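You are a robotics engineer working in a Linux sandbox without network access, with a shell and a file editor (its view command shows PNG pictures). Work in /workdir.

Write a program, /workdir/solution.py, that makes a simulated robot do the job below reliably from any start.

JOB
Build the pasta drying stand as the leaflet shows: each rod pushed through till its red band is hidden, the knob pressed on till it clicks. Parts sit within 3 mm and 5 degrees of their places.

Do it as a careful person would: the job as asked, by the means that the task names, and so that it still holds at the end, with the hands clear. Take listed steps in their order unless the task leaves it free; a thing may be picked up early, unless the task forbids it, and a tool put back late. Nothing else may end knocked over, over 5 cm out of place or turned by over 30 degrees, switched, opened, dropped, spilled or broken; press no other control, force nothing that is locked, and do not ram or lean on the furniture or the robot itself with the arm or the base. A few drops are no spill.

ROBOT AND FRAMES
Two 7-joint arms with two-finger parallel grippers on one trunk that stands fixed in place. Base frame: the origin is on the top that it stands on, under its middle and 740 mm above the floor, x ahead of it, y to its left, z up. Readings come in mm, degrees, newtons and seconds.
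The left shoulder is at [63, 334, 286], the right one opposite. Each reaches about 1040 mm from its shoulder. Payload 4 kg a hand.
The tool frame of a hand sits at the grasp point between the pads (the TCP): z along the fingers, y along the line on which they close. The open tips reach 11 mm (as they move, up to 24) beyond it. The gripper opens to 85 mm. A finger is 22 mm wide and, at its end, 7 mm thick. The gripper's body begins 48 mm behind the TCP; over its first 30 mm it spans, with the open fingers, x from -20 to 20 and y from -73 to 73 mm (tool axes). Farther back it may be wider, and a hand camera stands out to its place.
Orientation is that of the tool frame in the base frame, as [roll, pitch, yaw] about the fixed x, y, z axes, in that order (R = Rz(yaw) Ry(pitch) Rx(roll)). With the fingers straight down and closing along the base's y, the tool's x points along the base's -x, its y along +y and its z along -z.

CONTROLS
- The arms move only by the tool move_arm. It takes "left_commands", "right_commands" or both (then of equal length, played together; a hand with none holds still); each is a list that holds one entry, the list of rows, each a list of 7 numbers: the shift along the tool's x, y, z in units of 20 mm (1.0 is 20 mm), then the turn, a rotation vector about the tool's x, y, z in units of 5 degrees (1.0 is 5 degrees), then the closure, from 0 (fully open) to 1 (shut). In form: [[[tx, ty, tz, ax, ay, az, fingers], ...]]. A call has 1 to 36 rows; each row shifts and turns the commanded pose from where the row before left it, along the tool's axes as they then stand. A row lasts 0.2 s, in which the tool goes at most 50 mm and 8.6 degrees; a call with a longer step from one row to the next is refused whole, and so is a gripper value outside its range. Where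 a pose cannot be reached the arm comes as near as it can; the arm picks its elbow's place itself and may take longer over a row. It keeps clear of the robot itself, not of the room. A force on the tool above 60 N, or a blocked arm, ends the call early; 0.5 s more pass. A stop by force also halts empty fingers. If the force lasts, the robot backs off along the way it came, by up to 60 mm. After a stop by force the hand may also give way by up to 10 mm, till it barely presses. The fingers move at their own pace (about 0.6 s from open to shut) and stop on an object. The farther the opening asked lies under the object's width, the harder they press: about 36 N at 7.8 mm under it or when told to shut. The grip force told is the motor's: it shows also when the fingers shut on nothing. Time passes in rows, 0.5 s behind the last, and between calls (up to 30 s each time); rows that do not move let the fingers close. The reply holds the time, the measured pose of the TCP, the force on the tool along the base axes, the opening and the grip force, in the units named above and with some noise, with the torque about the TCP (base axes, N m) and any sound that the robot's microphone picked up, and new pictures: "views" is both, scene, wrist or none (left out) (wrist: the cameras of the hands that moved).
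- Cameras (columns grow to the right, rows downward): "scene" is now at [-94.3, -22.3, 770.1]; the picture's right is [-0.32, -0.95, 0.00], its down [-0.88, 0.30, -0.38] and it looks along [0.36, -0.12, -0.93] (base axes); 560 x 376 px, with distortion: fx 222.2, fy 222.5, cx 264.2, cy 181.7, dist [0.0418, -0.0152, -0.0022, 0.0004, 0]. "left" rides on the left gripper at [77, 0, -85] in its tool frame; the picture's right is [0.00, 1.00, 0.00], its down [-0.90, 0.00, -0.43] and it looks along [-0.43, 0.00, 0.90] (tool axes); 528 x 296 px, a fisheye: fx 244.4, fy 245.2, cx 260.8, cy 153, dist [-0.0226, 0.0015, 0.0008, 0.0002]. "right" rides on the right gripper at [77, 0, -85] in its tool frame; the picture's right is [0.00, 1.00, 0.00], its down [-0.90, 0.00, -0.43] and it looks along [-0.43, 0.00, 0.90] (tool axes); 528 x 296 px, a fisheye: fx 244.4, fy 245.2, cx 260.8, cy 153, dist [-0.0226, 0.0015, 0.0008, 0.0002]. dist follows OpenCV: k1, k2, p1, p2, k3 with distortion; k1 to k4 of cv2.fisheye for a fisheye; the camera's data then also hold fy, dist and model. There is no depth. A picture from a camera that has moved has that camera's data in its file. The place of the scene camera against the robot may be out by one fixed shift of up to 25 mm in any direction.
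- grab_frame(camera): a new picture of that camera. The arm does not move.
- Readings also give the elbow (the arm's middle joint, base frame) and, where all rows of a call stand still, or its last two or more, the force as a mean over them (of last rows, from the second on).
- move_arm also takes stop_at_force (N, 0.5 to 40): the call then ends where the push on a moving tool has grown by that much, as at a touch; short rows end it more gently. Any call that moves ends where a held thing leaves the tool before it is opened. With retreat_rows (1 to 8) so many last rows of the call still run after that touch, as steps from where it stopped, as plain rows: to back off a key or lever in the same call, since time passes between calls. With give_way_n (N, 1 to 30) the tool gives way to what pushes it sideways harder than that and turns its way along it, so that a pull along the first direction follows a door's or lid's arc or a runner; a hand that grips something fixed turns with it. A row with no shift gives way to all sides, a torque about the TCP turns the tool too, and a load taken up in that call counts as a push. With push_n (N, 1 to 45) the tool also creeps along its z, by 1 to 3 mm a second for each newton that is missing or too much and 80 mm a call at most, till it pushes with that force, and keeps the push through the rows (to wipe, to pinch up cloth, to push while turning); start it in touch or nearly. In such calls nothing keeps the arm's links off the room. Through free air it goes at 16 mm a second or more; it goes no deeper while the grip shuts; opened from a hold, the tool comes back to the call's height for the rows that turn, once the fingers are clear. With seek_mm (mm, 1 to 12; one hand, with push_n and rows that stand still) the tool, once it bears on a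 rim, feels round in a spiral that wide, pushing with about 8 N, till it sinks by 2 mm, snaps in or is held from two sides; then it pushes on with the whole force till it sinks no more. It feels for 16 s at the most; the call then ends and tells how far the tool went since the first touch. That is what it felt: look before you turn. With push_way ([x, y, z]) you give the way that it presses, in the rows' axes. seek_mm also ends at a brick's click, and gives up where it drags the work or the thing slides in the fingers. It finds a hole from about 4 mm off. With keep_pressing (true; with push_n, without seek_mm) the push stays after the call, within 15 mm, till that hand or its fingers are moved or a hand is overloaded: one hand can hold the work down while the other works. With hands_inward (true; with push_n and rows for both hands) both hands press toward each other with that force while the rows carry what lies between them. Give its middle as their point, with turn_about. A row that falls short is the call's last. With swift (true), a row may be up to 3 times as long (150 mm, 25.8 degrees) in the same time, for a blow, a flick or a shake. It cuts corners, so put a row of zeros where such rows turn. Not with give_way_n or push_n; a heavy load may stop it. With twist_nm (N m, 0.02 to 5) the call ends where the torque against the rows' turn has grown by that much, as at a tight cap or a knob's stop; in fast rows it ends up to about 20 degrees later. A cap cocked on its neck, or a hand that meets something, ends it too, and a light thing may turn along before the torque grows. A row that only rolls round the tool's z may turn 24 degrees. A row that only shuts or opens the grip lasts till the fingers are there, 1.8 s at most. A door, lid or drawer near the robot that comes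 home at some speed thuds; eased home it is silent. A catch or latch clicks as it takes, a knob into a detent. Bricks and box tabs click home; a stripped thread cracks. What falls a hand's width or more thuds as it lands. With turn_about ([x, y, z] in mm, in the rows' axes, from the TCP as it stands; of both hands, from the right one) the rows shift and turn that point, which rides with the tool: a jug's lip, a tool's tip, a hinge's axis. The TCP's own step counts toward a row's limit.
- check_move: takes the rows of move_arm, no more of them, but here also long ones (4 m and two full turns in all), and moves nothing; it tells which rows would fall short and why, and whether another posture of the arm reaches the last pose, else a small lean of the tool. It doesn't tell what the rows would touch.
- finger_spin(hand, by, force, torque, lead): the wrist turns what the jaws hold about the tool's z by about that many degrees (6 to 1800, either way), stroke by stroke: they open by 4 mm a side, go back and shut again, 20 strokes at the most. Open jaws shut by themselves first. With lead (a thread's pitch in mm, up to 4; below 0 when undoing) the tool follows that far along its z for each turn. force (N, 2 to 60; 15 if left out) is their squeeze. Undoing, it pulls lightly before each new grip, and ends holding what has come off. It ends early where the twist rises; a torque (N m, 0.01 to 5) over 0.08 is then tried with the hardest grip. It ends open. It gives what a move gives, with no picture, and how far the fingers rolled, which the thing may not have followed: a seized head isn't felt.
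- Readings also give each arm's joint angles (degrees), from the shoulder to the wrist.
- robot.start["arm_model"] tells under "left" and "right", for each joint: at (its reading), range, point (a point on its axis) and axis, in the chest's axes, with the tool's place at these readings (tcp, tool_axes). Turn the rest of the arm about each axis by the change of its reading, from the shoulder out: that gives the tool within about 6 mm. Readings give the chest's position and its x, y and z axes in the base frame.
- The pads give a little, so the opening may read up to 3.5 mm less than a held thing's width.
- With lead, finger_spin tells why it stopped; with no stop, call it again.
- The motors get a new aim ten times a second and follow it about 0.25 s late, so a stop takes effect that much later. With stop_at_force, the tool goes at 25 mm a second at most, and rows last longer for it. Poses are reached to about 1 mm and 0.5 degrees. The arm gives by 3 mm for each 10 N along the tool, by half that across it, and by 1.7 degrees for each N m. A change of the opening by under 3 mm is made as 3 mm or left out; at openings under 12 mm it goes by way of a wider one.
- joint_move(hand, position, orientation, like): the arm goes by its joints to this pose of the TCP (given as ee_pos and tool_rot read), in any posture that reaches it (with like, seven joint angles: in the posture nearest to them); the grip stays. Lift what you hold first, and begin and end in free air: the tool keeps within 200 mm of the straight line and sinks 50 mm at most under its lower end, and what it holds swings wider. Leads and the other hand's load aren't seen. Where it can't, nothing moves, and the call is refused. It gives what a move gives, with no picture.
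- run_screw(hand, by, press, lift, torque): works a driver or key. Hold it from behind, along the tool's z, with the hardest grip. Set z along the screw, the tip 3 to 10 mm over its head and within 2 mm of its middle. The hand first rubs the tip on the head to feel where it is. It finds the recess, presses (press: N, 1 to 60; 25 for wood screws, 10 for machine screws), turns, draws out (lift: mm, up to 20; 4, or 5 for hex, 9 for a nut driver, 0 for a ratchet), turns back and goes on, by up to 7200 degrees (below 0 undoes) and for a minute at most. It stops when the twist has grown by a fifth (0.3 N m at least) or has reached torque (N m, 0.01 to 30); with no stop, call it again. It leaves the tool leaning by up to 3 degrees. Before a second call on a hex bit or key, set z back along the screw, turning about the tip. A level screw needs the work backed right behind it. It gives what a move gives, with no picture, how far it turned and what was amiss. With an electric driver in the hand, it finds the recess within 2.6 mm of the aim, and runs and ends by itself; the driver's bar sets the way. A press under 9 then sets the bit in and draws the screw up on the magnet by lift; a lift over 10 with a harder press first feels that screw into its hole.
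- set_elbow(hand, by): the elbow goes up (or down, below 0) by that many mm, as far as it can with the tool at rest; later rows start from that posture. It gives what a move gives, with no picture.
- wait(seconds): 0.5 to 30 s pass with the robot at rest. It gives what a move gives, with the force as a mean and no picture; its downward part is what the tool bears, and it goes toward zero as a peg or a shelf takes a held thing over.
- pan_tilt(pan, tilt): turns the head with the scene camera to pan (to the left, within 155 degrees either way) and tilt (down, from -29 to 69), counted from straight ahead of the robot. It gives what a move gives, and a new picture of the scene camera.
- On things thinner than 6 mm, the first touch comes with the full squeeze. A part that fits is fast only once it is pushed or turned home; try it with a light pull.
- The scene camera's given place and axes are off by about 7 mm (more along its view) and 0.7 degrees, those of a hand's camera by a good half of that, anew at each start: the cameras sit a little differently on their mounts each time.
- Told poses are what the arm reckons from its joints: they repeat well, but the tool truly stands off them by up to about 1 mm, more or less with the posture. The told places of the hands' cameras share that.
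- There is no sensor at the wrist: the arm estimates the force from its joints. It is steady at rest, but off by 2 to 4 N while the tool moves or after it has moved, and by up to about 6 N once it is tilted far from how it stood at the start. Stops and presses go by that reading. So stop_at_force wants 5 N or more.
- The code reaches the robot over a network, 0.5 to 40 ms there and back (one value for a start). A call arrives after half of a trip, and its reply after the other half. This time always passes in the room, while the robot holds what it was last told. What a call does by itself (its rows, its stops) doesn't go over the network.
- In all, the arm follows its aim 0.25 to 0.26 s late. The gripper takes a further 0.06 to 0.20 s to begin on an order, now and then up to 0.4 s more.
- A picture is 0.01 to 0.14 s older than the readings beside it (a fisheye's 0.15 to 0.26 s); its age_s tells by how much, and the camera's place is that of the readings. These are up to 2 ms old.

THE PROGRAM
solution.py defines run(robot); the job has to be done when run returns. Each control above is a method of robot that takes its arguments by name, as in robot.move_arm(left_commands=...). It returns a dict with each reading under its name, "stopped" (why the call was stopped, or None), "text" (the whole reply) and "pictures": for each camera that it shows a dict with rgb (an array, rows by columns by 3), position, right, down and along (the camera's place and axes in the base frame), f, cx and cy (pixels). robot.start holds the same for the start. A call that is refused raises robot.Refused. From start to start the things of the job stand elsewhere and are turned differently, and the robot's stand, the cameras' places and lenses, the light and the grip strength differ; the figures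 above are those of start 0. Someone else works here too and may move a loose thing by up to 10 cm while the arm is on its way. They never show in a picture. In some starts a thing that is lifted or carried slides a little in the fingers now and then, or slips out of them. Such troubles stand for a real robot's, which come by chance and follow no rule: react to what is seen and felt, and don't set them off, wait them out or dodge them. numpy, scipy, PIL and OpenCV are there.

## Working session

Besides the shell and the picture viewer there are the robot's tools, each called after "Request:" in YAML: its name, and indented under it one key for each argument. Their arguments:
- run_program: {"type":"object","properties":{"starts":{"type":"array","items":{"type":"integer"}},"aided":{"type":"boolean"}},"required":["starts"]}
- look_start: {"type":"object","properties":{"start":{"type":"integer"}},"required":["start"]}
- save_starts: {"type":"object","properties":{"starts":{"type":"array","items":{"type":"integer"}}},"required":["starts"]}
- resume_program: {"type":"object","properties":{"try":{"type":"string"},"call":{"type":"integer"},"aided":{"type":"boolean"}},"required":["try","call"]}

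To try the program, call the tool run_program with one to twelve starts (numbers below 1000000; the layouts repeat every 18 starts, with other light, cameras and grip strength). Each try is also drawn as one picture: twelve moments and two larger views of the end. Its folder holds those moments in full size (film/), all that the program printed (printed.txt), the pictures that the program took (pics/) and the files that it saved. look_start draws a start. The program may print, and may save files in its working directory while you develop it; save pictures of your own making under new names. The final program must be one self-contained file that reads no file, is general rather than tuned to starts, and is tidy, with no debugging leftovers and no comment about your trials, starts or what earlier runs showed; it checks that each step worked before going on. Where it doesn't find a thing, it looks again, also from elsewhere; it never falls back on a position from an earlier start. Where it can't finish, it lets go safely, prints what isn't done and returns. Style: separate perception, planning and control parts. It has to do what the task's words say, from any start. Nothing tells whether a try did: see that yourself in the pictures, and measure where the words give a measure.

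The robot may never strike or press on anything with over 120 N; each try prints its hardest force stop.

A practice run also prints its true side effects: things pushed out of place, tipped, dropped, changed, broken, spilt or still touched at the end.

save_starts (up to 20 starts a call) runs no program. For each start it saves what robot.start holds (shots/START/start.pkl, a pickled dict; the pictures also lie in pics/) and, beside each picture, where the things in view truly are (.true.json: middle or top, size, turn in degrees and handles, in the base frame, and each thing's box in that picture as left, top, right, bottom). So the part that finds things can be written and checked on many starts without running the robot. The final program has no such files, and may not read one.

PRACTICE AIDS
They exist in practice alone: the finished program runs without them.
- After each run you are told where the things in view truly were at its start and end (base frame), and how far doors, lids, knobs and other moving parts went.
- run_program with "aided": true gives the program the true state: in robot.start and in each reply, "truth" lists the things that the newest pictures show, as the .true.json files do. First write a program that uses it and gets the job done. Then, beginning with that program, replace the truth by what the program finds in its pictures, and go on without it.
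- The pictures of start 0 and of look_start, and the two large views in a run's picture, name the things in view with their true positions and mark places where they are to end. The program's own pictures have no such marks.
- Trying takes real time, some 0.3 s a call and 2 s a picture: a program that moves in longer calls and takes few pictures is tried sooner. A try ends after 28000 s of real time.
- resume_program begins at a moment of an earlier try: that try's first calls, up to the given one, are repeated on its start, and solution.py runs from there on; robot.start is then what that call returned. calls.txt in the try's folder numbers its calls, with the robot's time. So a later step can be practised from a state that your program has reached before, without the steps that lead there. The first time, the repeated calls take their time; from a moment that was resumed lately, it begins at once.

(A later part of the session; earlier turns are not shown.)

```bash
cd /workdir && ls runs/051_start190 && cat runs/051_start190/log.txt | cut -c1-220 | head -150
```

```text
calls.txt
film
film.png
joints.txt
log.txt
pics
printed.txt
solution.py
step12.pkl
step13.pkl
step2.pkl
step3.pkl
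trouble1.pkl
trouble2.pkl
trouble3.pkl
trouble4.pkl
trouble5.pkl
trouble6.pkl
found [('lower', 358, -247, 15, 0.89), ('upper', 180, 77, 15, 0.81), ('post', 217, 160, 27, 0.9), ('rod', 224, -424, 17, 0.96), ('rod', 126, -744, 7, 0.95), ('rod', 63, -168, 8, 0.95), ('rod', 224, -656, 16, 0.94), ('rod
site [279. -90.   0.]
aside rod [ 180. -294.    6.]
take rod left [ 248. -238.    8.] 1.02 36 24.4
check rod [-2.1  -1.34 -0.02] 53/54 7/7 10/10
  lengthwise rod 0.0 40.1 40.1
 hold [-0.38  0.87  0.32 -0.18  0.26  0.12] 28/31 10/10 11.8
  swing left [ 56.  47. -21.  46.  20.  70.  85.] None
  swing left [ 54.  47. -22.  27.  22.  77. 131.] None
  swing left [ 76.  60.   0.  48.   0.  72. 132.] None
  lengthwise rod 0.0 52.07 52.07
 hold [-0.56 -0.69 -0.51  0.15 -0.28  0.01] 31/36 10/10 11.5
check rod [-0.22 -1.16  0.33] 56/56 7/7 10/10
aside knob [324. 246.  17.]
take knob right [319. -66.  17.] 0.73 60 86.5
  swing left [16. 36. -1. 75.  1. 70. 51.] None
  swing left [-22.  21.   0.  93.  -0.  66.   0.] None
check knob [ 0.29  2.66 -0.04] 44/44
  swing right [65. 69.  0. 30. -1. 94. -3.] None
check knob [ 7.51 -9.91  0.41] 38/40
take lower foot bar left [ 358. -247.   15.] 0.0 74 122.4
  swing right [-15.  26.  -0.  86.   0.  69.  -0.] None
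  swing right [-22.  21.   0.  93.  -0.  66.   0.] None
check lower foot bar [-0.88 -2.33  0.  ] 80/88 28/28
  lengthwise lower foot bar 0.0 116.31 116.31
 hold [ 0.23  0.73  0.29  0.15 -0.04 -0.04] 50/55 14/28 50.0
  lengthwise lower foot bar 0.0 115.89 115.89
 hold [-1.09 -0.33  0.64 -0.2   0.13 -0.14] 54/56 9/28 50.0
check lower foot bar [-0.43 -0.08  0.  ] 75/88 28/28
== step 1 done at 154.4 cpu 42
take upper foot bar right [180.  77.  15.] 0.0 74 154.4
check upper foot bar [0.22 2.17 0.  ] 74/90 28/28
INJECT upper foot bar 30
  lengthwise upper foot bar -27.0 92.29 -34.93
 hold [-29.02   0.14   0.27  -0.02   0.09  -0.1 ] 38/56 25/28 50.0
At step 2: the upper foot bar does not lie in the fingers as it should.
== TROUBLE 1 at 179.3
  swing left [-57.  -4. -54. 117. -14.  66.  40.] None
  swing left [-56.  -8. -66. 117. -11.  61.  -5.] None
found [('lower', 277, -91, 15, 0.88), ('upper', 180, 77, 15, 0.68), ('post', 217, 160, 27, 0.89), ('rod', 224, -424, 18, 0.96), ('rod', 224, -539, 15, 0.96), ('rod', 224, -656, 18, 0.95), ('rod', 225, -511, 17, 0.95), ('
== step 1 done at 222.2 cpu 57
take upper foot bar right [180.  77.  15.] 0.0 74 222.2
check upper foot bar [-0.18  2.1   0.  ] 74/90 27/28
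  lengthwise upper foot bar 0.0 82.82 82.82
 hold [ 0.08 -0.01 -0.17  0.29  0.    0.04] 36/58 28/28 50.0
  swing left [-45.  25. -33.  92.  14.  67. -13.] None
 upper [ 7.72 -0.3  59.76 -0.03 -4.6   0.04] 31/59 10/28 89/117 0/28
 upper [-5.4  -0.07 23.89  0.14 -0.27 -0.07] 36/75 28/28 87/117 3/28
 upper [ 0.02 -1.97 -0.12 -0.03 -0.1   0.06] 33/76 28/28 89/112 14/28
== step 2 done at 260.7 cpu 59
take post left [217. 160.  27.] 3.0 62 260.7
check post [0.53 1.42 0.09] 88/99 18/30 49/49
INJECT post -35
  lengthwise post 36.0 70.49 -28.69
 hold [35.01  0.09 -0.53  1.54  0.03  0.21] 40/56 14/14 37.4
At step 3: the post does not lie in the fingers as it should.
== TROUBLE 2 at 276.6
  swing left [-25.   5.  -7. 115. -17.  79. 120.] None
  swing left [-25.   1.   0. 118. -19.  78. 121.] None
  swing right [  32.   11.    3.  104.    9.   84. -123.] None
  swing right [  32.   10.    0.  105.   10.   83. -123.] None
feet [2.25 2.79 0.01 0.   0.01 0.12] 0.87
found [('post', 217, 160, 27, 0.9), ('rod', 224, -423, 18, 0.96), ('rod', 126, -745, 6, 0.96), ('rod', 224, -597, 17, 0.94), ('rod', 224, -656, 17, 0.94), ('rod', 62, -168, 7, 0.94), ('rod', 224, -540, 17, 0.93), ('rod',
take post left [217. 160.  27.] 10.84 62 317.8
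  swing left [ 38.  17. -10. 118.   7.  57.  64.] None
  swing left [ 64.  28.   0. 118.  13.  57. 108.] None
check post [0.83 1.34 0.19] 98/107 17/30 70/70
  lengthwise post 0.0 174.37 174.37
 hold [-0.13  0.22 -0.46  0.19  0.03  0.09] 44/58 53/53 37.4
  lengthwise post 0.0 168.3 168.3
 hold [-0.12  0.19  1.93  0.43 -0.06 -0.12] 44/58 50/53 37.4
 view [135.54 -86.98 108.26]
 view [ -13.09 -155.54  114.78]
 line [-0.28  0.15 -0.23 -0.02  0.04 -0.15] [ 2.56  3.34 64.91 -0.28 -0.38  0.36] ['132/193 12/53 55/66', '125/222 5/56', '182/262 56/56']
At step 3: the post and its place cannot be made out.
== TROUBLE 3 at 358.9
feet [-0.28  1.77  0.01  0.    0.01  0.04] 0.9
found [('post', 218, 160, 27, 0.9), ('rod', 224, -423, 17, 0.97), ('rod', 126, -745, 6, 0.96), ('rod', 63, -168, 8, 0.94), ('rod', 224, -656, 16, 0.93), ('rod', 179, -293, 5, 0.92), ('rod', 225, -511, 19, 0.9), ('rod', 2
take post left [218. 160.  27.] 6.6 62 393.3
check post [ 0.73  1.32 -0.11] 101/106 70/70
  lengthwise post 0.0 189.21 189.21
 hold [-0.57 -0.04 -0.72  1.07  0.2   0.12] 42/54 64/70 37.4
  lengthwise post 0.0 170.26 170.26
 hold [-0.32  0.56  1.86  0.33 -0.08  0.1 ] 38/54 62/70 37.4
 view [-142.78   77.76  109.54]
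 view [   5.34 -155.15  115.33]
 line [ 0.27  0.29 -1.32  0.03  0.06 -0.08] [ 0.92  2.4  65.41  0.09  0.02  0.49] ['107/170 31/53 62/70', '96/194 4/56', '143/264 56/56']
  gap [22.42]
 line [-0.26 -0.01 -0.12 -0.02  0.02  0.02] [ 0.54  0.54 33.09  0.25  0.05  0.15] ['148/255 44/83 62/72', '141/297 4/84', '225/373 72/72']
  gap [22.59]
 seated 0.27 [-0.2  0.8  7.8]
 post [-0.42 -0.65  0.35] [ 0.01 -0.05 -0.07] 124/197 0/30 88/95
== step 3 done at 458.8 cpu 80
aside rod [240.  78.   6.]
take rod left [  63. -168.    8.] 1.2 36 458.8
check rod [-0.21 -0.81 -0.14] 54/54 7/7 10/10
INJECT rod -70
not ready left
  swing left [102.  31.   0. 103.  -0.  46. -67.] None
  lengthwise rod -72.0 -0.36 -34.61
 hold [71.    1.69 -0.9  -0.35 -0.2   0.07] 30/34 7/7 11.8
At step 4: the rod does not lie in the fingers as it should.
== TROUBLE 4 at 490.8
  swing left [ 75.  27.   6.  94. -35.  58.  13.] None
  swing left [ 50.  23.  11.  84. -70.  70.  91.] None
  swing left [ 45.  22.  13.  83. -78.  73. 109.] None
  swing right [  32.   10.    0.  105.   10.   83. -123.] None
feet [-0.46  1.01  0.01  0.    0.    0.43] 0.87
found [('rod', 224, -424, 17, 0.97), ('rod', 126, -745, 6, 0.95), ('rod', 59, -171, 5, 0.94), ('rod', 224, -657, 16, 0.93), ('rod', 179, -293, 6, 0.92), ('rod', 225, -511, 18, 0.82), ('rod', 224, -540, 16, 0.82), ('rod',
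aside rod [240.  78.   6.]
take rod left [  59. -171.    5.] 5.3 36 539.4
  swing left [72.  6. -7. 92.  5. 31. 57.] None
check rod [ 2.12 -1.99  0.47] 79/80 14/14 10/10
  stop left stopped in row 5 (left hand): the held thing left the tool; the commanded pose is now the measured one 0.95 0.2 [ 1.  -1.   0.3] 0.0 563.1
At step 4: the rod did not come along.
== TROUBLE 5 at 563.1
LOST rod [  24.2 -147.1   91.5]
  swing right [-20.  21.  10.  88.   5.  85. -72.] None
  swing right [ -31.   21.    0.   83.   16.  102. -147.] None
feet [-0.16  0.19  0.01  0.01  0.    0.01] 0.89
found [('rod', 224, -423, 17, 0.97), ('rod', 126, -745, 7, 0.95), ('rod', 180, -293, 6, 0.94), ('rod', 224, -656, 17, 0.93), ('rod', -14, -121, 9, 0.89), ('rod', 224, -597, 18, 0.79), ('rod', 225, -511, 18, 0.78), ('rod'
aside rod [240.  78.   6.]
take rod left [ -14. -121.    9.] 6.08 36 595.2
check rod [-1.15 -1.76 -0.77] 78/78 7/7 10/10
INJECT rod 13
  lengthwise rod 12.0 21.77 -7.72
 hold [-12.19   1.41   0.5   -0.28  -1.03   0.17] 23/28 7/7 11.5
  lengthwise rod 0.0 35.07 35.07
 hold [-1.08  0.24  0.07 -0.05  0.79 -0.02] 23/29 7/7 11.5
  stop left stopped in row 3 (left hand): the force on the tool changed by as much as was asked; the commanded pose now lies on the row's line, as far along as the tool got 3.26 0.18 [-1.   0.   0.8] 11.5 632.6
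check rod [-0.86 -0.48  0.28] 74/74 7/7 10/10
steady -26.72 [273.67 -91.85 200.52] 167.63 -0.64
 post [1.52 1.67 0.21] [-0.01  0.08 -1.1 ] 87/98 59/70
 post [0.09 0.52 0.81] [-0.19  0.07  0.63] 51/67 44/56
take rod right [239.  78.   6.] 11.25 36 670.4
check rod [-0.38  2.59 -0.52] 66/68 7/7 10/10
  lengthwise rod -3.0 31.78 31.78
 hold [ 1.55 -0.04  0.02  0.01 -1.01 -0.07] 16/23 7/7 11.5
steady -0.86 [275.69 -87.76 200.16] 167.63 -0.64
 post [-0.76  0.26  0.25] [-0.03 -0.15 -0.25] 82/96 63/70
 post [0.17 0.72 0.78] [-0.2  -0.14  0.62] 51/67 37/56
  lengthwise rod 0.0 19.14 19.14
 hold [-0.34  0.6  -0.76 -0.22 -1.35  0.36] 4/20 7/7 11.5
pivot 4.5 70.48
 rod [ 1.37  0.57 -0.99 -0.02  0.33  0.53] 77/102 16/17 0/10 | 51/71 43/56
 rod [-0.8  -0.16  1.01 -0.06 -0.27 -0.51] 157/179 21/21 6/20 | 103/135 85/112
 rod [-0.17 -0.18  0.42  0.02 -0.09 -0.14] 232/257 21/21 9/30 | 153/201 125/168
 rod [-0.31 -0.29 -0.8   0.13  0.47  0.33] 58/84 14/14 6/10 | 53/69 26/42
 peep 8.89 -7.05 [ 2.1 -0.1 -0.1]
  settle -0.53
```

```bash
cd /workdir && cat src/a_head.py src/h_job.py
```

```text
"""Builds the pasta drying stand with two arms.

The order is the leaflet's: lower foot bar, upper foot bar, post, the nine rods
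from the bottom up, knob.  Lengths are in mm and angles in degrees; a pose is a
4x4 matrix in the base frame.

Parts of this file:
  geometry    poses, and the shapes of the kit's parts
  perception  finding parts in pictures and fitting their outlines
  planning    kinematics, clearances, paths, grips and places
  control     moving the arms, and the steps of the job with their checks
"""
import collections
import contextlib
import copy
import functools
import itertools

import cv2
import numpy as np
from scipy import linalg, ndimage
from scipy.spatial.transform import Rotation


class Trouble(Exception):
    """A step did not work as planned."""


# =============================================================================
# Geometry
# =============================================================================

X, Y, Z = np.eye(3)


def unit(v):
    v = np.asarray(v, float)
    return v / (np.linalg.norm(v, axis=-1, keepdims=True) + 1e-12)


def heading(azimuth):
    """The level direction at this azimuth."""
    return np.array([np.cos(np.radians(azimuth)), np.sin(np.radians(azimuth)), 0.0])


def azimuth_of(v):
    return float(np.degrees(np.arctan2(v[1], v[0])))


def wrap(angle, period=360.0):
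    return (angle + period / 2) % period - period / 2


def rotation(vector):
    return Rotation.from_rotvec(np.radians(vector)).as_matrix()


def rotation_vector(matrix):
    return np.degrees(Rotation.from_matrix(matrix).as_rotvec())


def roll_pitch_yaw(matrix):
    roll = np.degrees(np.arctan2(matrix[2, 1], matrix[2, 2]))
    rest = matrix @ rotation(-roll * X)
    return [float(roll), *np.degrees(np.arctan2([-rest[2, 0], -rest[0, 1]], [rest[2, 2], rest[1, 1]])).tolist()]


def pose(position=(0, 0, 0), axes=None):
    result = np.eye(4)
    result[:3, 3] = position
    if axes is not None:
        result[:3, :3] = axes
    return result


def frame(position, z, x):
    """The pose with this z axis whose x axis is nearest to the given one."""
    z = unit(z)
    x = unit(x - z * np.dot(x, z))
    return pose(position, np.column_stack([x, np.cross(z, x), z]))


def inverse(T):
    return pose(-T[:3, :3].T @ T[:3, 3], T[:3, :3].T)


def apply(T, points):
    return np.asarray(points, float) @ T[:3, :3].T + T[:3, 3]


def shifted(T, offset):
    return pose(offset) @ T


def turned(T, vector, about):
    """The pose turned by a rotation vector (base axes) about a point."""
    return pose(about, rotation(vector)) @ pose(-np.asarray(about, float)) @ T


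def separation(A, B):
    """Distance and angle between two poses."""
    return (float(np.linalg.norm(A[:3, 3] - B[:3, 3])),
            float(np.linalg.norm(rotation_vector(A[:3, :3].T @ B[:3, :3]))))


def between(A, B, share):
    turn = rotation_vector(B[:3, :3] @ A[:3, :3].T)
    return pose(A[:3, 3] + share * (B[:3, 3] - A[:3, 3]), rotation(share * turn) @ A[:3, :3])


def segment_distances(points, starts, ends):
    """Distance of each point (rows) from each segment (columns)."""
    run = ends - starts
    offset = points[..., None, :] - starts
    share = np.clip((offset * run).sum(-1) / ((run * run).sum(-1) + 1e-9), 0, 1)
    return np.linalg.norm(offset - share[..., None] * run, axis=-1)



# =============================================================================
# Control: moving and looking
# =============================================================================

KIT = {LowerBar: 1, UpperBar: 1, Post: 1, Rod: 9, Knob: 1}
CREEP = 1.8             # a rod that is so far off centre is shifted back


class Observer:
    """Moves the hands through free air and keeps track of the parts."""

    def __init__(self, robot):
        self.rig = Rig(robot)
        self.hands = self.left, self.right = self.rig.hands
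        self.world = World(self.hands)

    def route(self, hand, tools):
        """The hand's space, and its route to the first tool pose or None."""
        space = self.world.space(hand)
        posture = space.posture_for(tools, hand.joints)
        return space, None if posture is None else space.path(hand.joints, posture)

    def try_to_go(self, hand, *tools, rest=0):
        """Takes a hand through free air to the first pose, ready to slide through the others."""
        other = self.rig.other(hand)
        goal = self.world.space(hand, alone=True).posture_for(tools, hand.joints)
        if goal is None:
            return False
        stops = [goal, *(hand.chain.follow(goal, tool) for tool in tools[1:])]
        needed = np.vstack([arm_spheres(hand.chain, q, OPEN) for q in stops if q is not None])
        if not other.busy and sphere_gap(other.spheres(), needed) < 25:
            self.park(other, needed)
        space, route = self.route(hand, tools)
        if not other.busy and (route is None or len(route) > 3):
            self.park(other, np.vstack([needed, hand.spheres()]))
            space, route = self.route(hand, tools)
        if route:
            hand.travel(space, route, tools, rest)
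        return bool(route)

    def go(self, hand, *tools, rest=0):
        if not self.try_to_go(hand, *tools, rest=rest):
            raise Trouble(f"the {hand.side} arm has no free path to {tools[0][:3, 3].round()}")

    def get_ready(self, hand, *tools):
        """After a change of aim: goes to the first pose unless the arm can slide through the others."""
        if not self.world.space(hand).can_follow(hand.joints, tools[1:]):
            debug("not ready", hand.side)
            self.go(hand, *tools, rest=2)

    def park(self, hand, needed):
        """Takes an empty hand aside, clear of these spheres, which the other arm needs."""
        space = self.world.space(hand)
        options = [(tool, q) for tool in parking_poses(hand)
                   if (q := space.posture_for([tool], hand.joints)) is not None and space.gap(q)[0] > 30]
        options.sort(key=lambda option: -min(sphere_gap(arm_spheres(hand.chain, option[1], OPEN), needed), 45))
        for tool, q in options[:3]:
            if np.linalg.norm(hand.pose[:3, 3] - tool[:3, 3]) < 40:
                return
            if route := space.path(hand.joints, q):
                hand.travel(space, route, [tool])
                return

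    def look(self, hand, tools, keenness=2.0):
        """A picture from the handiest of these tool poses, or None if none can be reached."""
        for tool in rank_viewpoints(self.world, hand, tools, keenness):
            if self.try_to_go(hand, tool, rest=2):
                return hand.picture()
        return None

    def look_from_two_sides(self, hand, point, elevations, distances):
        """Pictures of a point, about a right angle apart, by the hand that helps this one."""
        views, azimuths = [], azimuth_of(hand.pose[:3, 2]) + np.arange(-120, 121, 15)
        for _ in range(2):
            view = self.look(self.rig.other(hand), viewpoints(point, azimuths, elevations, distances), 1.0)
            if view is None:
                break
            views.append(view)
            debug(" view", view.eye - point)
            azimuths = azimuths[np.abs(np.abs(wrap(azimuths - azimuth_of(view.eye - point))) - 90) < 40]
        if not views:
            raise Trouble(f"the other hand cannot get a look at the {hand.part.name}")
        return views

    def overview(self):
        """Pictures of the whole table."""
        views = []
        for hand, places in zip(self.hands, SURVEY):
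            hand.set_opening(OPEN, 0)
            views += [self.look(hand, viewpoints_like(*place), 150.0) for place in places]
        return [view for view in views if view]

    def closer_views(self):
        """Yields pairs of nearer pictures, strip by strip of the table."""
        for y in (-150, -420, 120, -690, 390):
            hand = self.left if y > 0 else self.right
            views = [self.look(hand, viewpoints_like((x + 90, y + aside, 330), (x, y, 0), azimuth), 60.0)
                     for x, aside, azimuth in ((110, 60, 180), (370, -60, 0))]
            yield [view for view in views if view]

    def missing(self):
        return [kind for kind, count in KIT.items() if len(self.world.all_of(kind)) < count]

    def note_loose_parts(self, views):
        world = self.world
        wanted = {kind: count - sum(type(part) is kind for part in world.built) for kind, count in KIT.items()}
        found = find_parts(views, world.ground, [kind for kind in KIT if wanted[kind]])
        found.sort(key=lambda part: -part.rating)
        world.loose = [part for kind in KIT for part in [p for p in found if type(p) is kind][:wanted[kind]]]
        debug("found", [(p.name[:5], *p.centre.round().astype(int).tolist(), round(float(p.rating), 2)) for p in world.loose])

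    def find_loose_parts(self, views):
        """Notes the parts in these views, and adds more views while some are missing."""
        self.note_loose_parts(views)
        closer = self.closer_views()
        while self.missing() and (more := next(closer, None)) is not None:
            views += more
            self.note_loose_parts(views)

    def survey(self):
        """The first look: at the table, the cameras' mounts and the parts."""
        world, views = self.world, self.overview()
        calibrate(views)
        ground = Ground(views)
        ground.find_fixtures(views, [])
        world.ground = ground
        self.find_loose_parts(views)
        ground.find_fixtures(views, world.loose)

    def search(self):
        """Looks for all parts anew."""
        world = self.world
        if len(world.built) == 1:
            world.loose.append(world.built.pop())
        views = self.overview()
        if world.built:
            self.locate_stand(views)
        self.find_loose_parts(views)

    def locate_stand(self, views):
        """Finds the crossed foot bars, near their last place or anywhere; the rest of the stand follows."""
        world = self.world
        lower = world.the(LowerBar)
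        feet = find_feet(views, world.ground, world.built)
        if feet is None:
            views += next(self.closer_views())
            feet = find_feet(views, world.ground, world.built)
        if feet is None:
            raise Trouble("the stand cannot be found")
        debug("feet", d6(inverse(lower.pose) @ feet.pose), feet.rating)
        world.move_stand(lower, feet.pose)
        if np.linalg.norm(feet.pose[:3, 3] - world.site) > 25:
            world.site = feet.pose[:3, 3] * [1, 1, 0]


# =============================================================================
# Control: taking and setting down
# =============================================================================

class Handler(Observer):
    """Takes loose parts and sets them down."""

    def check_place(self, part, view):
        """Measures a loose part anew, where it is thought to lie."""
        seen = copy.copy(part)
        fit = Fit({seen: resting_slack(part) * [1, 1, 0.25, 0.3, 0.3, 1]}, [view], 9.0)
        debug("check", part.name, seen.centre - part.centre, sup(fit, seen))
        if not recognised(fit, seen):
            raise Trouble(f"the {part.name} is not where it was")
        part.pose = seen.pose

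    def take(self, hand, grip):
        """Picks a part up."""
        part = grip.part
        debug("take", part.name, hand.side, part.centre.round(), grip.cost, grip.opening, self.rig.reading["time"])
        self.world.tried.append(grip.tool)
        hand.set_opening(OPEN, 0)
        self.go(hand, *picking(grip.tool), rest=2)
        tool, centre = grip.tool, part.centre
        self.check_place(part, hand.picture())
        # A ball fits the fingers any way round.
        tool = hand.origin = shifted(tool, part.centre - centre) if isinstance(part, Knob) else grip.tool
        opening = fingers_fit(self.world, hand, grip, tool, [part], least=-0.5)
        if opening is None:
            raise Trouble(f"there is no room for the fingers at the {part.name}")
        self.get_ready(hand, *picking(tool))
        hand.set_opening(opening, 0)
        if hand.slide(backed(tool, 14 + part.width), speed=80, rest=1) or not hand.feel_to(tool, 7):
            hand.slide(backed(tool, HOVER))
            raise Trouble(f"the fingers met something at the {part.name}")
        hand.squeeze(part)
        if not hand.holds(part):
            debug("  opening", hand.opening)
            hand.set_opening(opening)
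            hand.slide(backed(tool, HOVER))
            raise Trouble(f"the fingers missed the {part.name}")
        part.pose, part.carrier, hand.part = inverse(tool) @ part.pose, hand.side, part
        if hand.slide(shifted(tool, 12 * Z), speed=40) or hand.slide(*picking(tool)[2:], speed=100, rest=2):
            raise Trouble(f"the {part.name} did not come along")
        self.check_hold(hand)

    def check_hold(self, hand):
        """Measures how a part lies in the hand that carries it.  Returns the picture."""
        part, view = hand.part, hand.picture()
        if not hand.holds(part):
            raise Trouble(f"the {part.name} has slipped out of the fingers")
        if isinstance(part, Knob):      # its ball hides the neck from this camera
            return view
        slid, rated = lengthwise_shift(part, [view]), []
        for reach in (6.0, 14.0):
            seen = copy.copy(part)
            seen.pose = part.pose @ pose(slid * part.axis)
            fit = Fit({seen: np.multiply(held_slack(part), reach / 6)}, [view], reach)
            debug(" hold", d6(seen.pose @ inverse(part.pose)), sup(fit, seen), hand.opening)
            self.views = [view]
            rated.append((fit.share(seen) + fit.share(seen, *marks_of(seen)) - 0.02 * reach, seen))
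            if rated[-1][0] > 0.8:
                break
        rating, seen = max(rated, key=lambda item: item[0])
        if rating < 0.25 or abs(slid) > 15:
            raise Trouble(f"the {part.name} does not lie in the fingers as it should")
        part.pose = seen.pose
        return view

    def let_go(self, hand, opening, retreat=60.0):
        part, tool = hand.part, hand.pose
        hand.set_opening(opening, 3)
        if part:
            part.pose, part.carrier = tool @ part.pose, None
        hand.part, hand.steadying = None, False
        hand.slide(backed(hand.aim, retreat), speed=100, rest=2)

    def lower_onto_table(self, hand, tool, opening):
        if hand.feel_to(shifted(tool, 6 * Z), 7):
            hand.slide(shifted(tool, -1 * Z), speed=12, stop_at_force=7)
        if hand.pose[2, 3] - tool[2, 3] > 7:
            hand.slide(shifted(tool, LIFT * Z), speed=80)
            raise Trouble(f"something lies where the {hand.part.name} is to go")
        self.let_go(hand, opening, HOVER)

    def set_down(self, hand, grip, place):
        """Lays the carried part on the table and measures where it lies."""
        part = hand.part
        self.go(hand, *placing(grip.tool_for(place)), rest=2)
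        self.check_hold(hand)
< truncated lines 365-591 >
... hold = inverse(path[1]) @ post.pose
        self.measure_post([hand.picture()], [4, 4, 0.5, 0.2, 0.2, 5], 7.0)
        tool = post.pose @ inverse(hold)
        self.get_ready(hand, backed(tool, 55), tool)
        if hand.slide(backed(tool, 25), speed=80) or not hand.feel_to(tool, 6):
            hand.slide(backed(tool, 55))
            raise Trouble("the fingers met something at the post")
        hand.squeeze_gently(post)
        hand.steadying = True
        if not hand.holds(post):
            raise Trouble("the fingers missed the post")
        hold, turn = inverse(hand.pose) @ post.pose, np.clip(turn_needed(world, hole), turn - 6, turn + 6)
        drift = np.clip((world.site - post.centre) * [0.5, 0.5, 0], -1, 1)
        shares = np.sin(np.linspace(0, np.pi / 2, 2 + int(min(abs(turn) / 0.8, 32)))[1:]) ** 2
        stopped = hand.play([shifted(turned(tool, share * turn * Z, post.centre), share * drift)
                             for share in shares], rest=2)
        world.move_stand(post, hand.pose @ hold)
        if stopped:
            raise Trouble("the stand does not turn")
        self.measure_post([hand.picture()], [2, 2, 1, 0.5, 0.5, 4], 4.0)

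    def steady_post(self, hole):
        """Turns the stand, in stages, till this hole faces the right hand, and holds it there."""
        for _ in range(5):
            self.turn_stand(hole, np.clip(turn_needed(self.world, hole), -32, 32))
            if abs(turn_needed(self.world, hole)) < 7:
                return
            self.release_post()
        raise Trouble("the stand does not turn")

    def rod_pose(self, hole, distance, rise=0.0):
        """The tool pose that has the carried rod so far out of its place in the hole."""
        seat = self.world.the(Post).pose @ hole
        outward = entry_side(seat, entry_azimuth(self.world))
        return threaded(seat[:3, 3] + distance * outward + rise * Z, outward, self.right.part.pose)

    def rod_way(self, hole):
        """The tool's poses: before the hole and above it, level with it, through it, and away."""
        return [self.rod_pose(hole, *place) for place in ((215, 42), (200, 0), (-8, 0), (0, 80))]

    def measure_rod(self, views, reach):
        """Measures the carried rod together with the post."""
        world, rod = self.world, self.right.part
        post = world.the(Post)
        seen, before = copy.copy(post), rod.pose
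        fit = Fit({seen: [1.5, 1.5, 1, 0.4, 0.4, 1], rod: held_slack(rod)}, views, reach,
                  among=[seen, rod, *world.built[3:]])
        debug(" rod", d6(rod.pose @ inverse(before)), sup(fit, rod), "|", sup(fit, seen))
        world.move_stand(post, seen.pose)
        return fit.share(rod) > 0.45

    def thread_rod(self, hole):
        """Brings the carried rod's tip through the hole."""
        hand, rod = self.right, self.right.part
        for attempt in range(3):
            if attempt:
                hand.slide(self.rod_way(hole)[0], speed=100, rest=2)
            views = [self.check_hold(hand), self.left.picture()]
            try_pivots(rod, views[1:], np.arange(-24, 24.1, 0.75))
            seen = self.measure_rod(views, 5.0)
            if seen:
                self.get_ready(hand, *self.rod_way(hole))
            for distance in (200, 177):
                if seen:
                    hand.slide(self.rod_pose(hole, distance), speed=60, rest=2)
                    views.append(self.left.picture())
                    seen = self.measure_rod(views, 3.0)
            self.views = views
            if not seen:
                continue
            hand.slide(self.rod_pose(hole, 174), speed=20)
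            if not (hand.slide(self.rod_pose(hole, 158), speed=8, stop_at_force=6)
                    or hand.slide(self.rod_pose(hole, 90), speed=25, stop_at_force=9, rest=2)):
                self.world.the(Post).filled += 1
                if self.measure_rod([hand.picture(), self.left.picture()], 4.0):
                    return
                self.world.the(Post).filled -= 1
            hand.slide(self.rod_pose(hole, 200), speed=25)
        raise Trouble("the rod does not go into its hole")

    def hide_band(self, seat, outward, home):
        """Pushes the rod till its band peeps out of the far side, and draws it back by as much.

        home is the tool pose that is thought to centre the rod; returns the true one.
        """
        hand = self.right
        for _ in range(3):
            for overshoot in (6, 13, 20):
                hand.feel_to(shifted(home, -overshoot * outward), 12, rest=2)
                red = band_showing(self.left.picture(), seat, -outward)
                debug(" peep", red, (hand.pose[:3, 3] - home[:3, 3]) @ outward, hand.force)
                if red is None or red > 3:
                    break
            if red and red > 3:
                home = shifted(home, ((hand.pose[:3, 3] - home[:3, 3]) @ outward + red - Rod.SLIVER) * outward)
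            hand.settle_at(home, outward)
            red = band_showing(self.left.picture(), seat, -outward)
            debug(" sliver", red)
            if red is None or 0.35 < red < 2.1:
                break
        return home

    def centre_rod(self, hole):
        """Pushes the rod on till its band is hidden, and lets go of it."""
        world, hand, rod = self.world, self.right, self.right.part
        seat = world.the(Post).pose @ hole
        outward, home = entry_side(seat, entry_azimuth(world)), self.rod_pose(hole, 0)
        world.add(rod)
        for attempt in range(3):
            if attempt:
                hand.slide(backed(home, 25), speed=80)
                hand.feel_to(home, 6)
                hand.squeeze(rod)
            home = self.hide_band(seat[:3, 3], outward, home)
            self.let_go(hand, 30, 80)
            red = band_showing(self.left.picture(), seat[:3, 3], -outward)
            debug(" band", red)
            if red is None or red < 2.7:
                return

    def add_rod(self):
        world = self.world
        hole = Post.holes[len(world.built) - 3]
        self.clear_site()
        self.steady_post(hole)
        if world.tried or plan_assembly(world, world.loose_ones(Rod)) is None:
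            self.release_post()     # the left arm may be in the way
        self.pick_for_stand(Rod)
        self.go(self.right, *self.rod_way(hole), rest=2)
        if not self.left.steadying:
            self.steady_post(hole)
        self.thread_rod(hole)
        self.centre_rod(hole)
        self.release_post()

    def measure_rods(self, views):
        """Measures the rods of the stand.  Returns how far each is off centre, or NaN if it is unseen."""
        world = self.world
        rods, among, fan = world.all_of(Rod), world.built[2:], Fan(world.the(Post).pose)
        Fit({fan: FLAT}, views, 14.0)
        debug(" fan", d6(inverse(world.the(Post).pose) @ fan.pose))
        world.move_stand(world.the(Post), fan.pose)
        fit = Fit(dict.fromkeys(rods, SEATED), views, 6.0, among=among)
        for rod in rods:
            if shift := lengthwise_shift(rod, views, among):
                rod.pose = rod.pose @ pose(shift * Z)
                fit = Fit(dict.fromkeys(rods, SEATED), views, 4.0, among=among)
        self.views = views
        debug("rods", rod_offsets(rods), [sup(fit, rod) for rod in rods])
        return np.where([fit.support[rod][TIP, 1] > 2 for rod in rods], rod_offsets(rods), np.nan)

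    def shift_rod(self, rod, distance):
        """Takes a rod of the stand by an end and slides it along its z."""
        plan = plan_carry(self.world, self.hands, rod_end_grips(rod))
        if plan is None:
            raise Trouble("no hand can get at a rod that is off centre")
        hand, grip, _ = plan
        tool, axis = grip.tool, rod.pose[:3, 2]
        debug("shift", hand.side, rod.centre, distance, grip.cost, grip.opening, tool[:3, 2])
        self.world.tried.append(tool)
        hand.set_opening(grip.opening, 0)
        self.go(hand, *picking(tool))
        if not hand.slide(backed(tool, 28), speed=80, rest=1) and hand.feel_to(tool, 6, rest=2):
            hand.squeeze_gently(rod)
            if hand.holds(rod):
                hand.settle_at(shifted(hand.pose, distance * axis), axis)
            hand.set_opening(grip.opening)
        hand.slide(backed(hand.aim, HOVER), speed=80)

    def true_rods(self):
        """Checks from above that each rod is still centred, and shifts those that have crept."""
        world, views = self.world, []
        for elevation in (80, 68, 80, 68, 80):
            world.settle_stand()
            for hand in self.hands:
                hand.set_opening(OPEN, 0)
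                views += filter(None, [self.look(hand, views_of_fan(world, hand, elevation), 1.0)])
            offsets = self.measure_rods(views) if views else np.full(len(Post.holes), np.nan)
            if (np.abs(offsets) < CREEP).all():
                self.centred = True
                return
            for rod, offset in zip(world.all_of(Rod), offsets):
                if abs(offset) >= CREEP:
                    self.shift_rod(rod, -offset)
                    views = []
        raise Trouble("the rods cannot all be seen to be centred")

    def press(self, hand, tool):
        """Presses down from this tool pose, a little more each time.  Returns whether it clicked."""
        clicks, idle = self.rig.clicks, hand.force[2]
        for depth in range(2, 26, 2):
            stopped = hand.slide(shifted(tool, -depth * Z), speed=8, stop_at_force=30, rest=2)
            debug("  press", depth, hand.force[2] - idle, hand.pose[2, 3] - tool[2, 3])
            if self.rig.clicks > clicks or stopped or hand.force[2] - idle > 38:
                break
            if tool[2, 3] - hand.pose[2, 3] > 9:
                break
        hand.slide(shifted(hand.aim, (hand.pose[2, 3] - hand.aim[2, 3]) * Z), speed=25, rest=1)
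        return self.rig.clicks > clicks

    def fit_knob(self):
        world = self.world
        post, knob = world.the(Post), world.the(Knob)
        hand, _, place = self.pick_for_stand(Knob)

        def seat():
            return frame(apply(post.pose, KNOB_ON_POST[:3, 3]), Z, (hand.pose @ knob.pose)[:3, 0])

        space = world.space(hand, without=[knob, post], alone=True)
        ways = (placing(place @ pose(axes=rotation(turn * Z)) @ inverse(knob.pose))
                for turn in sorted(range(-180, 180, 15), key=abs))
        if not any(space.hand_gap(way).min() > 0 and self.try_to_go(hand, *way, rest=2) for way in ways):
            raise Trouble("the knob cannot be brought to the post as it is held")
        for _ in range(3):
            hand.slide(shifted(seat() @ inverse(knob.pose), 34 * Z), speed=40, rest=2)
            views = [self.check_hold(hand),
                     *self.look_from_two_sides(hand, place[:3, 3] - 5 * Z, (15, 28), (170, 200))]
            try_pivots(knob, views[1:], np.arange(-36, 37, 3))
            tool = self.line_up(hand, views, {post: [3, 3, 1, 0.2, 0.2, 0.5]}, seat, Post.PIN + 5)
            hand.slide(shifted(tool, 6 * Z), speed=8, stop_at_force=8, rest=2)
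            debug(" on pin", hand.pose[2, 3] - tool[2, 3], hand.force)
            if hand.pose[2, 3] - tool[2, 3] < 9.5:
                self.clicked = self.press(hand, hand.aim)
                self.let_go(hand, 60, 70)
                world.add(knob)
                world.settle_stand()
                self.centred = False
                return
        hand.slide(shifted(hand.aim, 40 * Z), speed=40)
        raise Trouble("the knob does not go onto its pin")

    def click_knob(self):
        """Presses on the knob's top with shut fingers; in a grip it may slide before it clicks."""
        top = self.world.the(Knob).centre + (Knob.RADIUS + finger_reach(0)) * Z
        for hand, turn in itertools.product(self.hands, (0, 90, -90, 180)):
            tool = frame(top, -Z, heading(azimuth_of(top - hand.chain.shoulder) + turn))
            if self.try_to_go(hand, shifted(tool, 45 * Z), tool):
                hand.set_opening(0, 4)
                hand.slide(shifted(tool, 12 * Z), speed=60)
                hand.slide(shifted(tool, -2 * Z), speed=8, stop_at_force=6)
                self.clicked = self.press(hand, hand.aim)
                hand.slide(shifted(tool, 45 * Z), speed=60)
                break
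        if not self.clicked:
            raise Trouble("the knob does not click")

    def next_step(self, attempts):
        """The step that is due, or None.  The knob doesn't wait for rods that will not be centred."""
        count = len(self.world.built)
        steps = [self.lay_lower_bar, self.lay_upper_bar, self.raise_post, *[self.add_rod] * len(Post.holes)]
        if count < len(steps):
            return steps[count]
        if count > len(steps) and not self.clicked:
            return self.click_knob
        if not self.centred and attempts[count, self.true_rods] < 2:
            return self.true_rods
        return self.fit_knob if count == len(steps) else None

    def build(self):
        """Does the steps in their order.  After a trouble it lets go, looks again and goes on."""
        world, attempts, informed = self.world, collections.Counter(), False
        while True:
            try:
                if not informed:
                    attempts[len(world.built), self.search] += 1
                    self.survey() if world.site is None else self.search()
                    informed = True
                count, step = len(world.built), self.next_step(attempts)
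                if step is None:
                    return
                attempts[count, step] += 1
                step()
                debug_step(self)
                world.tried = world.tried if len(world.built) == count else []
            except (Trouble, ValueError) as trouble:
                print(f"At step {len(world.built) + 1}: {trouble}.")
                debug_trouble(self)
                informed = False
                self.free_hands()
                if attempts[len(world.built), self.search] >= 12:
                    return

    def finish(self):
        """Takes the hands away and tells what isn't done."""
        world, faults = self.world, []
        self.free_hands()
        for hand in self.hands:
            with contextlib.suppress(Trouble):
                self.park(hand, spheres_along(world.capsules()))
        for kind, count in KIT.items():
            lacking = count - sum(type(part) is kind for part in world.built)
            if lacking:
                faults.append(f"{kind.name}: {lacking} of {count} not fitted")
        if not self.centred:
            faults.append("the rods were not all seen to be centred")
        if not self.clicked:
            faults.append("the knob has not clicked")
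        print("Not done: " + "; ".join(faults) + "." if faults else "The stand is built.")


def run(robot):
    builder = Builder(robot)
    try:
        builder.build()
    finally:
        builder.finish()
```

```bash
cd /workdir && sed -n 240,480p src/h_job.py
```

```text
            raise Trouble(f"something lies where the {hand.part.name} is to go")
        self.let_go(hand, opening, HOVER)

    def set_down(self, hand, grip, place):
        """Lays the carried part on the table and measures where it lies."""
        part = hand.part
        self.go(hand, *placing(grip.tool_for(place)), rest=2)
        self.check_hold(hand)
        tool = grip.tool_for(place) if isinstance(part, Knob) else place @ inverse(part.pose)
        self.get_ready(hand, *placing(tool))
        opening = fingers_fit(self.world, hand, grip, tool, [part]) or min(grip.openings)
        self.lower_onto_table(hand, tool, opening)
        part.pose = place
        self.check_place(part, hand.picture())

    def move(self, part):
        """Moves a part to where it is handy.  Returns whether there was a way."""
        plan = plan_aside(self.world, part)
        if plan:
            debug("aside", part.name, apply(plan[2], part.middle))
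            self.take(*plan[:2])
            self.set_down(*plan)
        return bool(plan)

    def put_aside(self, part):
        """Moves a part; where it is hemmed in, one of its neighbours goes first."""
        if not (self.move(part) or any(map(self.move, neighbours(self.world, part))) and self.move(part)):
            raise Trouble(f"there is no way to move the {part.name}")

    def put_back(self, hand):
        """Returns the carried part to where it was taken, or else to any free place."""
        part, lying = hand.part, copy.copy(hand.part)
        lying.pose = hand.origin @ part.pose
        spare = (place @ inverse(part.pose) for place in itertools.islice(spare_places(self.world, lying), 20))
        if not isinstance(part, Rod):
            hand.slide(shifted(hand.aim, 40 * Z), speed=60)
        for tool in itertools.chain([hand.origin], spare):
            if self.try_to_go(hand, *placing(tool)):
                hand.slide(shifted(tool, 40 * Z), speed=60)
                self.lower_and_let_go(hand, tool)
                return
        raise Trouble(f"there is no way to put the {part.name} down")

    def lower_and_let_go(self, hand, tool):
        """Lowers the carried part to this tool pose, or till it bears on something."""
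        hand.feel_to(tool, 7, speed=20)
        self.let_go(hand, hand.part.width + 12, HOVER)

    def note_losses(self):
        for hand in self.hands:
            hand.play([], 3 if hand.part else 0)
            if hand.part and not hand.holds(hand.part):
                debug("LOST", hand.part.name, hand.pose[:3, 3])
                self.world.loose.remove(hand.part)
                hand.part = None

    def free_hands(self):
        """Lets go of everything, carefully."""
        for _ in range(3):
            self.note_losses()
            try:
                for hand in self.hands:
                    if hand.part:
                        self.put_back(hand)
            except Trouble as trouble:
                print(f"While putting a part back: {trouble}.")
        for hand in self.hands:
            if hand.part:
                spheres = spheres_along(hand.part.capsules_at(hand.pose @ hand.part.pose))
                self.lower_and_let_go(hand, shifted(hand.aim, -(spheres[:, 2] - spheres[:, 3]).min() * Z))
        if self.left.steadying:
            self.release_post()

    def release_post(self):
        self.let_go(self.left, HOLD_OPENING, 55)
        self.world.settle_stand()

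    def pick_for_stand(self, kind):
        """Takes a part of this kind, after moving it if it lies badly.  Returns the plan."""
        world = self.world
        parts = world.loose_ones(kind)
        plan = plan_assembly(world, parts)
        if plan is None:
            self.put_aside(parts[len(world.tried) % len(parts)])
            plan = plan_assembly(world, parts)
        if plan is None:
            raise Trouble(f"no hand can take the {kind.name} to the stand")
        self.take(*plan[:2])
        return plan


# =============================================================================
# Control: the steps of the job
# =============================================================================

class Builder(Handler):
    """Each step takes the stand further, or raises Trouble."""

    def __init__(self, robot):
        super().__init__(robot)
        self.clicked = False    # whether the knob has clicked home
        self.centred = False    # whether all rods were seen to be centred

    def clear_site(self):
        """Moves the parts that are in the stand's way, or that would be out of reach later."""
        world = self.world
        for part in world.loose:
            if isinstance(part, (Rod, Knob)) and gap_to_site(world, part) < keep_off(part) - 8:
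                self.put_aside(part)
        for part in world.loose:
            if isinstance(part, Knob) and not handy(world, part, part.pose):
                self.move(part)
            elif isinstance(part, Rod) and world.built and plan_assembly(world, [part]) is None:
                self.move(part)

    def lay_lower_bar(self):
        world = self.world
        bar = world.the(LowerBar)
        if world.site is None:
            world.site = choose_site(world)
            debug("site", world.site)
        self.clear_site()
        if not lower_bar_places(world, bar):
            self.put_aside(world.the(UpperBar))
        if not any(far < 12 and turn < 6 for far, turn in
                   (separation(bar.pose, place) for place in lower_bar_places(world, bar))):
            self.set_down(*self.pick_for_stand(LowerBar))
        world.add(bar)

    def lay_upper_bar(self):
        world = self.world
        lower, bar = world.the(LowerBar), world.the(UpperBar)
        hand, _, place = self.pick_for_stand(UpperBar)
        on_lower = inverse(lower.pose) @ place

        def measure():
            """The tool pose that has the bar in its place."""
            fit = Fit({bar: GRIPPED, lower: FLAT}, [hand.picture()], 6.0)
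            debug(" upper", d6(inverse(lower.pose @ on_lower) @ hand.pose @ bar.pose), sup(fit, bar), sup(fit, lower))
            if not recognised(fit, bar) or fit.share(lower) < 0.3:
                raise Trouble("the foot bars are not where they were")
            return lower.pose @ on_lower @ inverse(bar.pose)

        self.go(hand, *placing(place @ inverse(bar.pose)), rest=2)
        for _ in range(3):
            for height in (24, 19):
                tool = measure()
                hand.slide(shifted(tool, height * Z), speed=40, rest=2)
            hand.slide(shifted(tool, -Z), speed=10, stop_at_force=8, rest=2)
            try:
                far, turn = separation(measure() @ bar.pose, hand.pose @ bar.pose)
            except Trouble:
                far = turn = np.inf
            if far < 3 and turn < 3:
                self.let_go(hand, 70, 70)
                bar.pose = lower.pose @ on_lower
                world.add(bar)
                return
            hand.slide(shifted(hand.aim, 50 * Z), speed=40, rest=2)
        raise Trouble("the upper foot bar does not go into its notch")

    def line_up(self, hand, views, slack, seat, height):
        """Holds the carried part at this height over its seat.  Returns the tool pose at the seat.

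        slack names the parts to be measured, and seat() gives the pose that the part is to take.
        """
        part = hand.part
        for reach in (8.0, 3.0):
            before = part.pose
            fit = Fit({part: held_slack(part), **slack}, views, reach, among=[part, *self.world.built[2:]])
            debug(" line", d6(part.pose @ inverse(before)), d6(inverse(seat()) @ hand.pose @ part.pose), [sup(fit, p) for p in fit.parts])
            tenon = fit.share(part, TIP) if isinstance(part, Post) else 1.0
            if min(tenon, *map(fit.share, fit.parts)) < 0.25:
                raise Trouble(f"the {part.name} and its place cannot be made out")
            tool = seat() @ inverse(part.pose)
            self.get_ready(hand, *placing(tool))
            space = self.world.space(hand, without=[part, *slack])
            debug("  gap", space.hand_gap(tool))
            if space.hand_gap(tool)[0] < -3 or hand.slide(shifted(tool, height * Z), speed=40, rest=2):
                raise Trouble(f"the {part.name} cannot be brought to its place as it is held")
            if reach > 3:
                views = [*views, self.rig.other(hand).picture()]
        self.views = views
        return tool

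    def raise_post(self):
        world = self.world
        lower, upper, post = world.the(LowerBar), world.the(UpperBar), world.the(Post)
        hand, _, place = self.pick_for_stand(Post)
        on_upper = inverse(upper.pose) @ place
        self.go(hand, *placing(place @ inverse(post.pose)), rest=2)
        for _ in range(3):
            views = [self.check_hold(hand),
                     *self.look_from_two_sides(hand, place[:3, 3] + 45 * Z, (35, 45), (200, 230))]
            tool = self.line_up(hand, views, {lower: FLAT, upper: FLAT}, lambda: upper.pose @ on_upper,
                                Post.TENON + 5)
            hand.slide(shifted(tool, -3 * Z), speed=10, stop_at_force=12, rest=2)
            debug(" seated", hand.pose[2, 3] - tool[2, 3], hand.force)
            if hand.pose[2, 3] - tool[2, 3] < 3.5:
                self.let_go(hand, 62, 70)
                post.pose = upper.pose @ on_upper
                world.add(post)
                world.settle_stand()
                self.measure_post([each.picture() for each in self.hands], [3, 3, 0.5, 0.3, 0.3, 4], 5.0)
                return
            hand.slide(shifted(tool, LIFT * Z), speed=30, rest=2)
        raise Trouble("the post does not go into its mortise")

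    def measure_post(self, views, slack, reach):
        """Measures the post of the stand; the other parts are taken to follow it.

        Edges in the background can lead a wide search astray, so a narrow one is made as well.
        """
        world = self.world
        post = world.the(Post)
        fits = [Fit({copy.copy(post): slack}, views, each, among=world.built[3:]) for each in (reach, 2.8)]
        fit = max(fits, key=lambda fit: fit.share(*fit.parts))
        seen, = fit.parts
        debug(" post", seen.centre - post.centre, d6(seen.pose @ inverse(post.pose))[3:], sup(fit, seen))
        if fit.share(seen, RIM) < 0.35 or fit.share(seen, HOLLOW) < 0.35:
            raise Trouble("the post does not stand where it should")
        world.move_stand(post, seen.pose)

    def turn_stand(self, hole, turn):
        """The left hand takes the post above a hole, turns the stand and keeps hold of it.

        The rods lie loose in their holes and creep when the stand is jolted, so it goes gently.
        """
        world, hand = self.world, self.left
        post = world.the(Post)
        path = choose_hold(world, hand, hole, turn)
        debug("steady", turn, path[1][:3, 3], azimuth_of(-path[3][:3, 2]), path[3][2, 2])
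        hand.set_opening(HOLD_OPENING, 0)
        self.go(hand, *path, rest=2)
        hold = inverse(path[1]) @ post.pose
        self.measure_post([hand.picture()], [4, 4, 0.5, 0.2, 0.2, 5], 7.0)
        tool = post.pose @ inverse(hold)
        self.get_ready(hand, backed(tool, 55), tool)
        if hand.slide(backed(tool, 25), speed=80) or not hand.feel_to(tool, 6):
            hand.slide(backed(tool, 55))
            raise Trouble("the fingers met something at the post")
```

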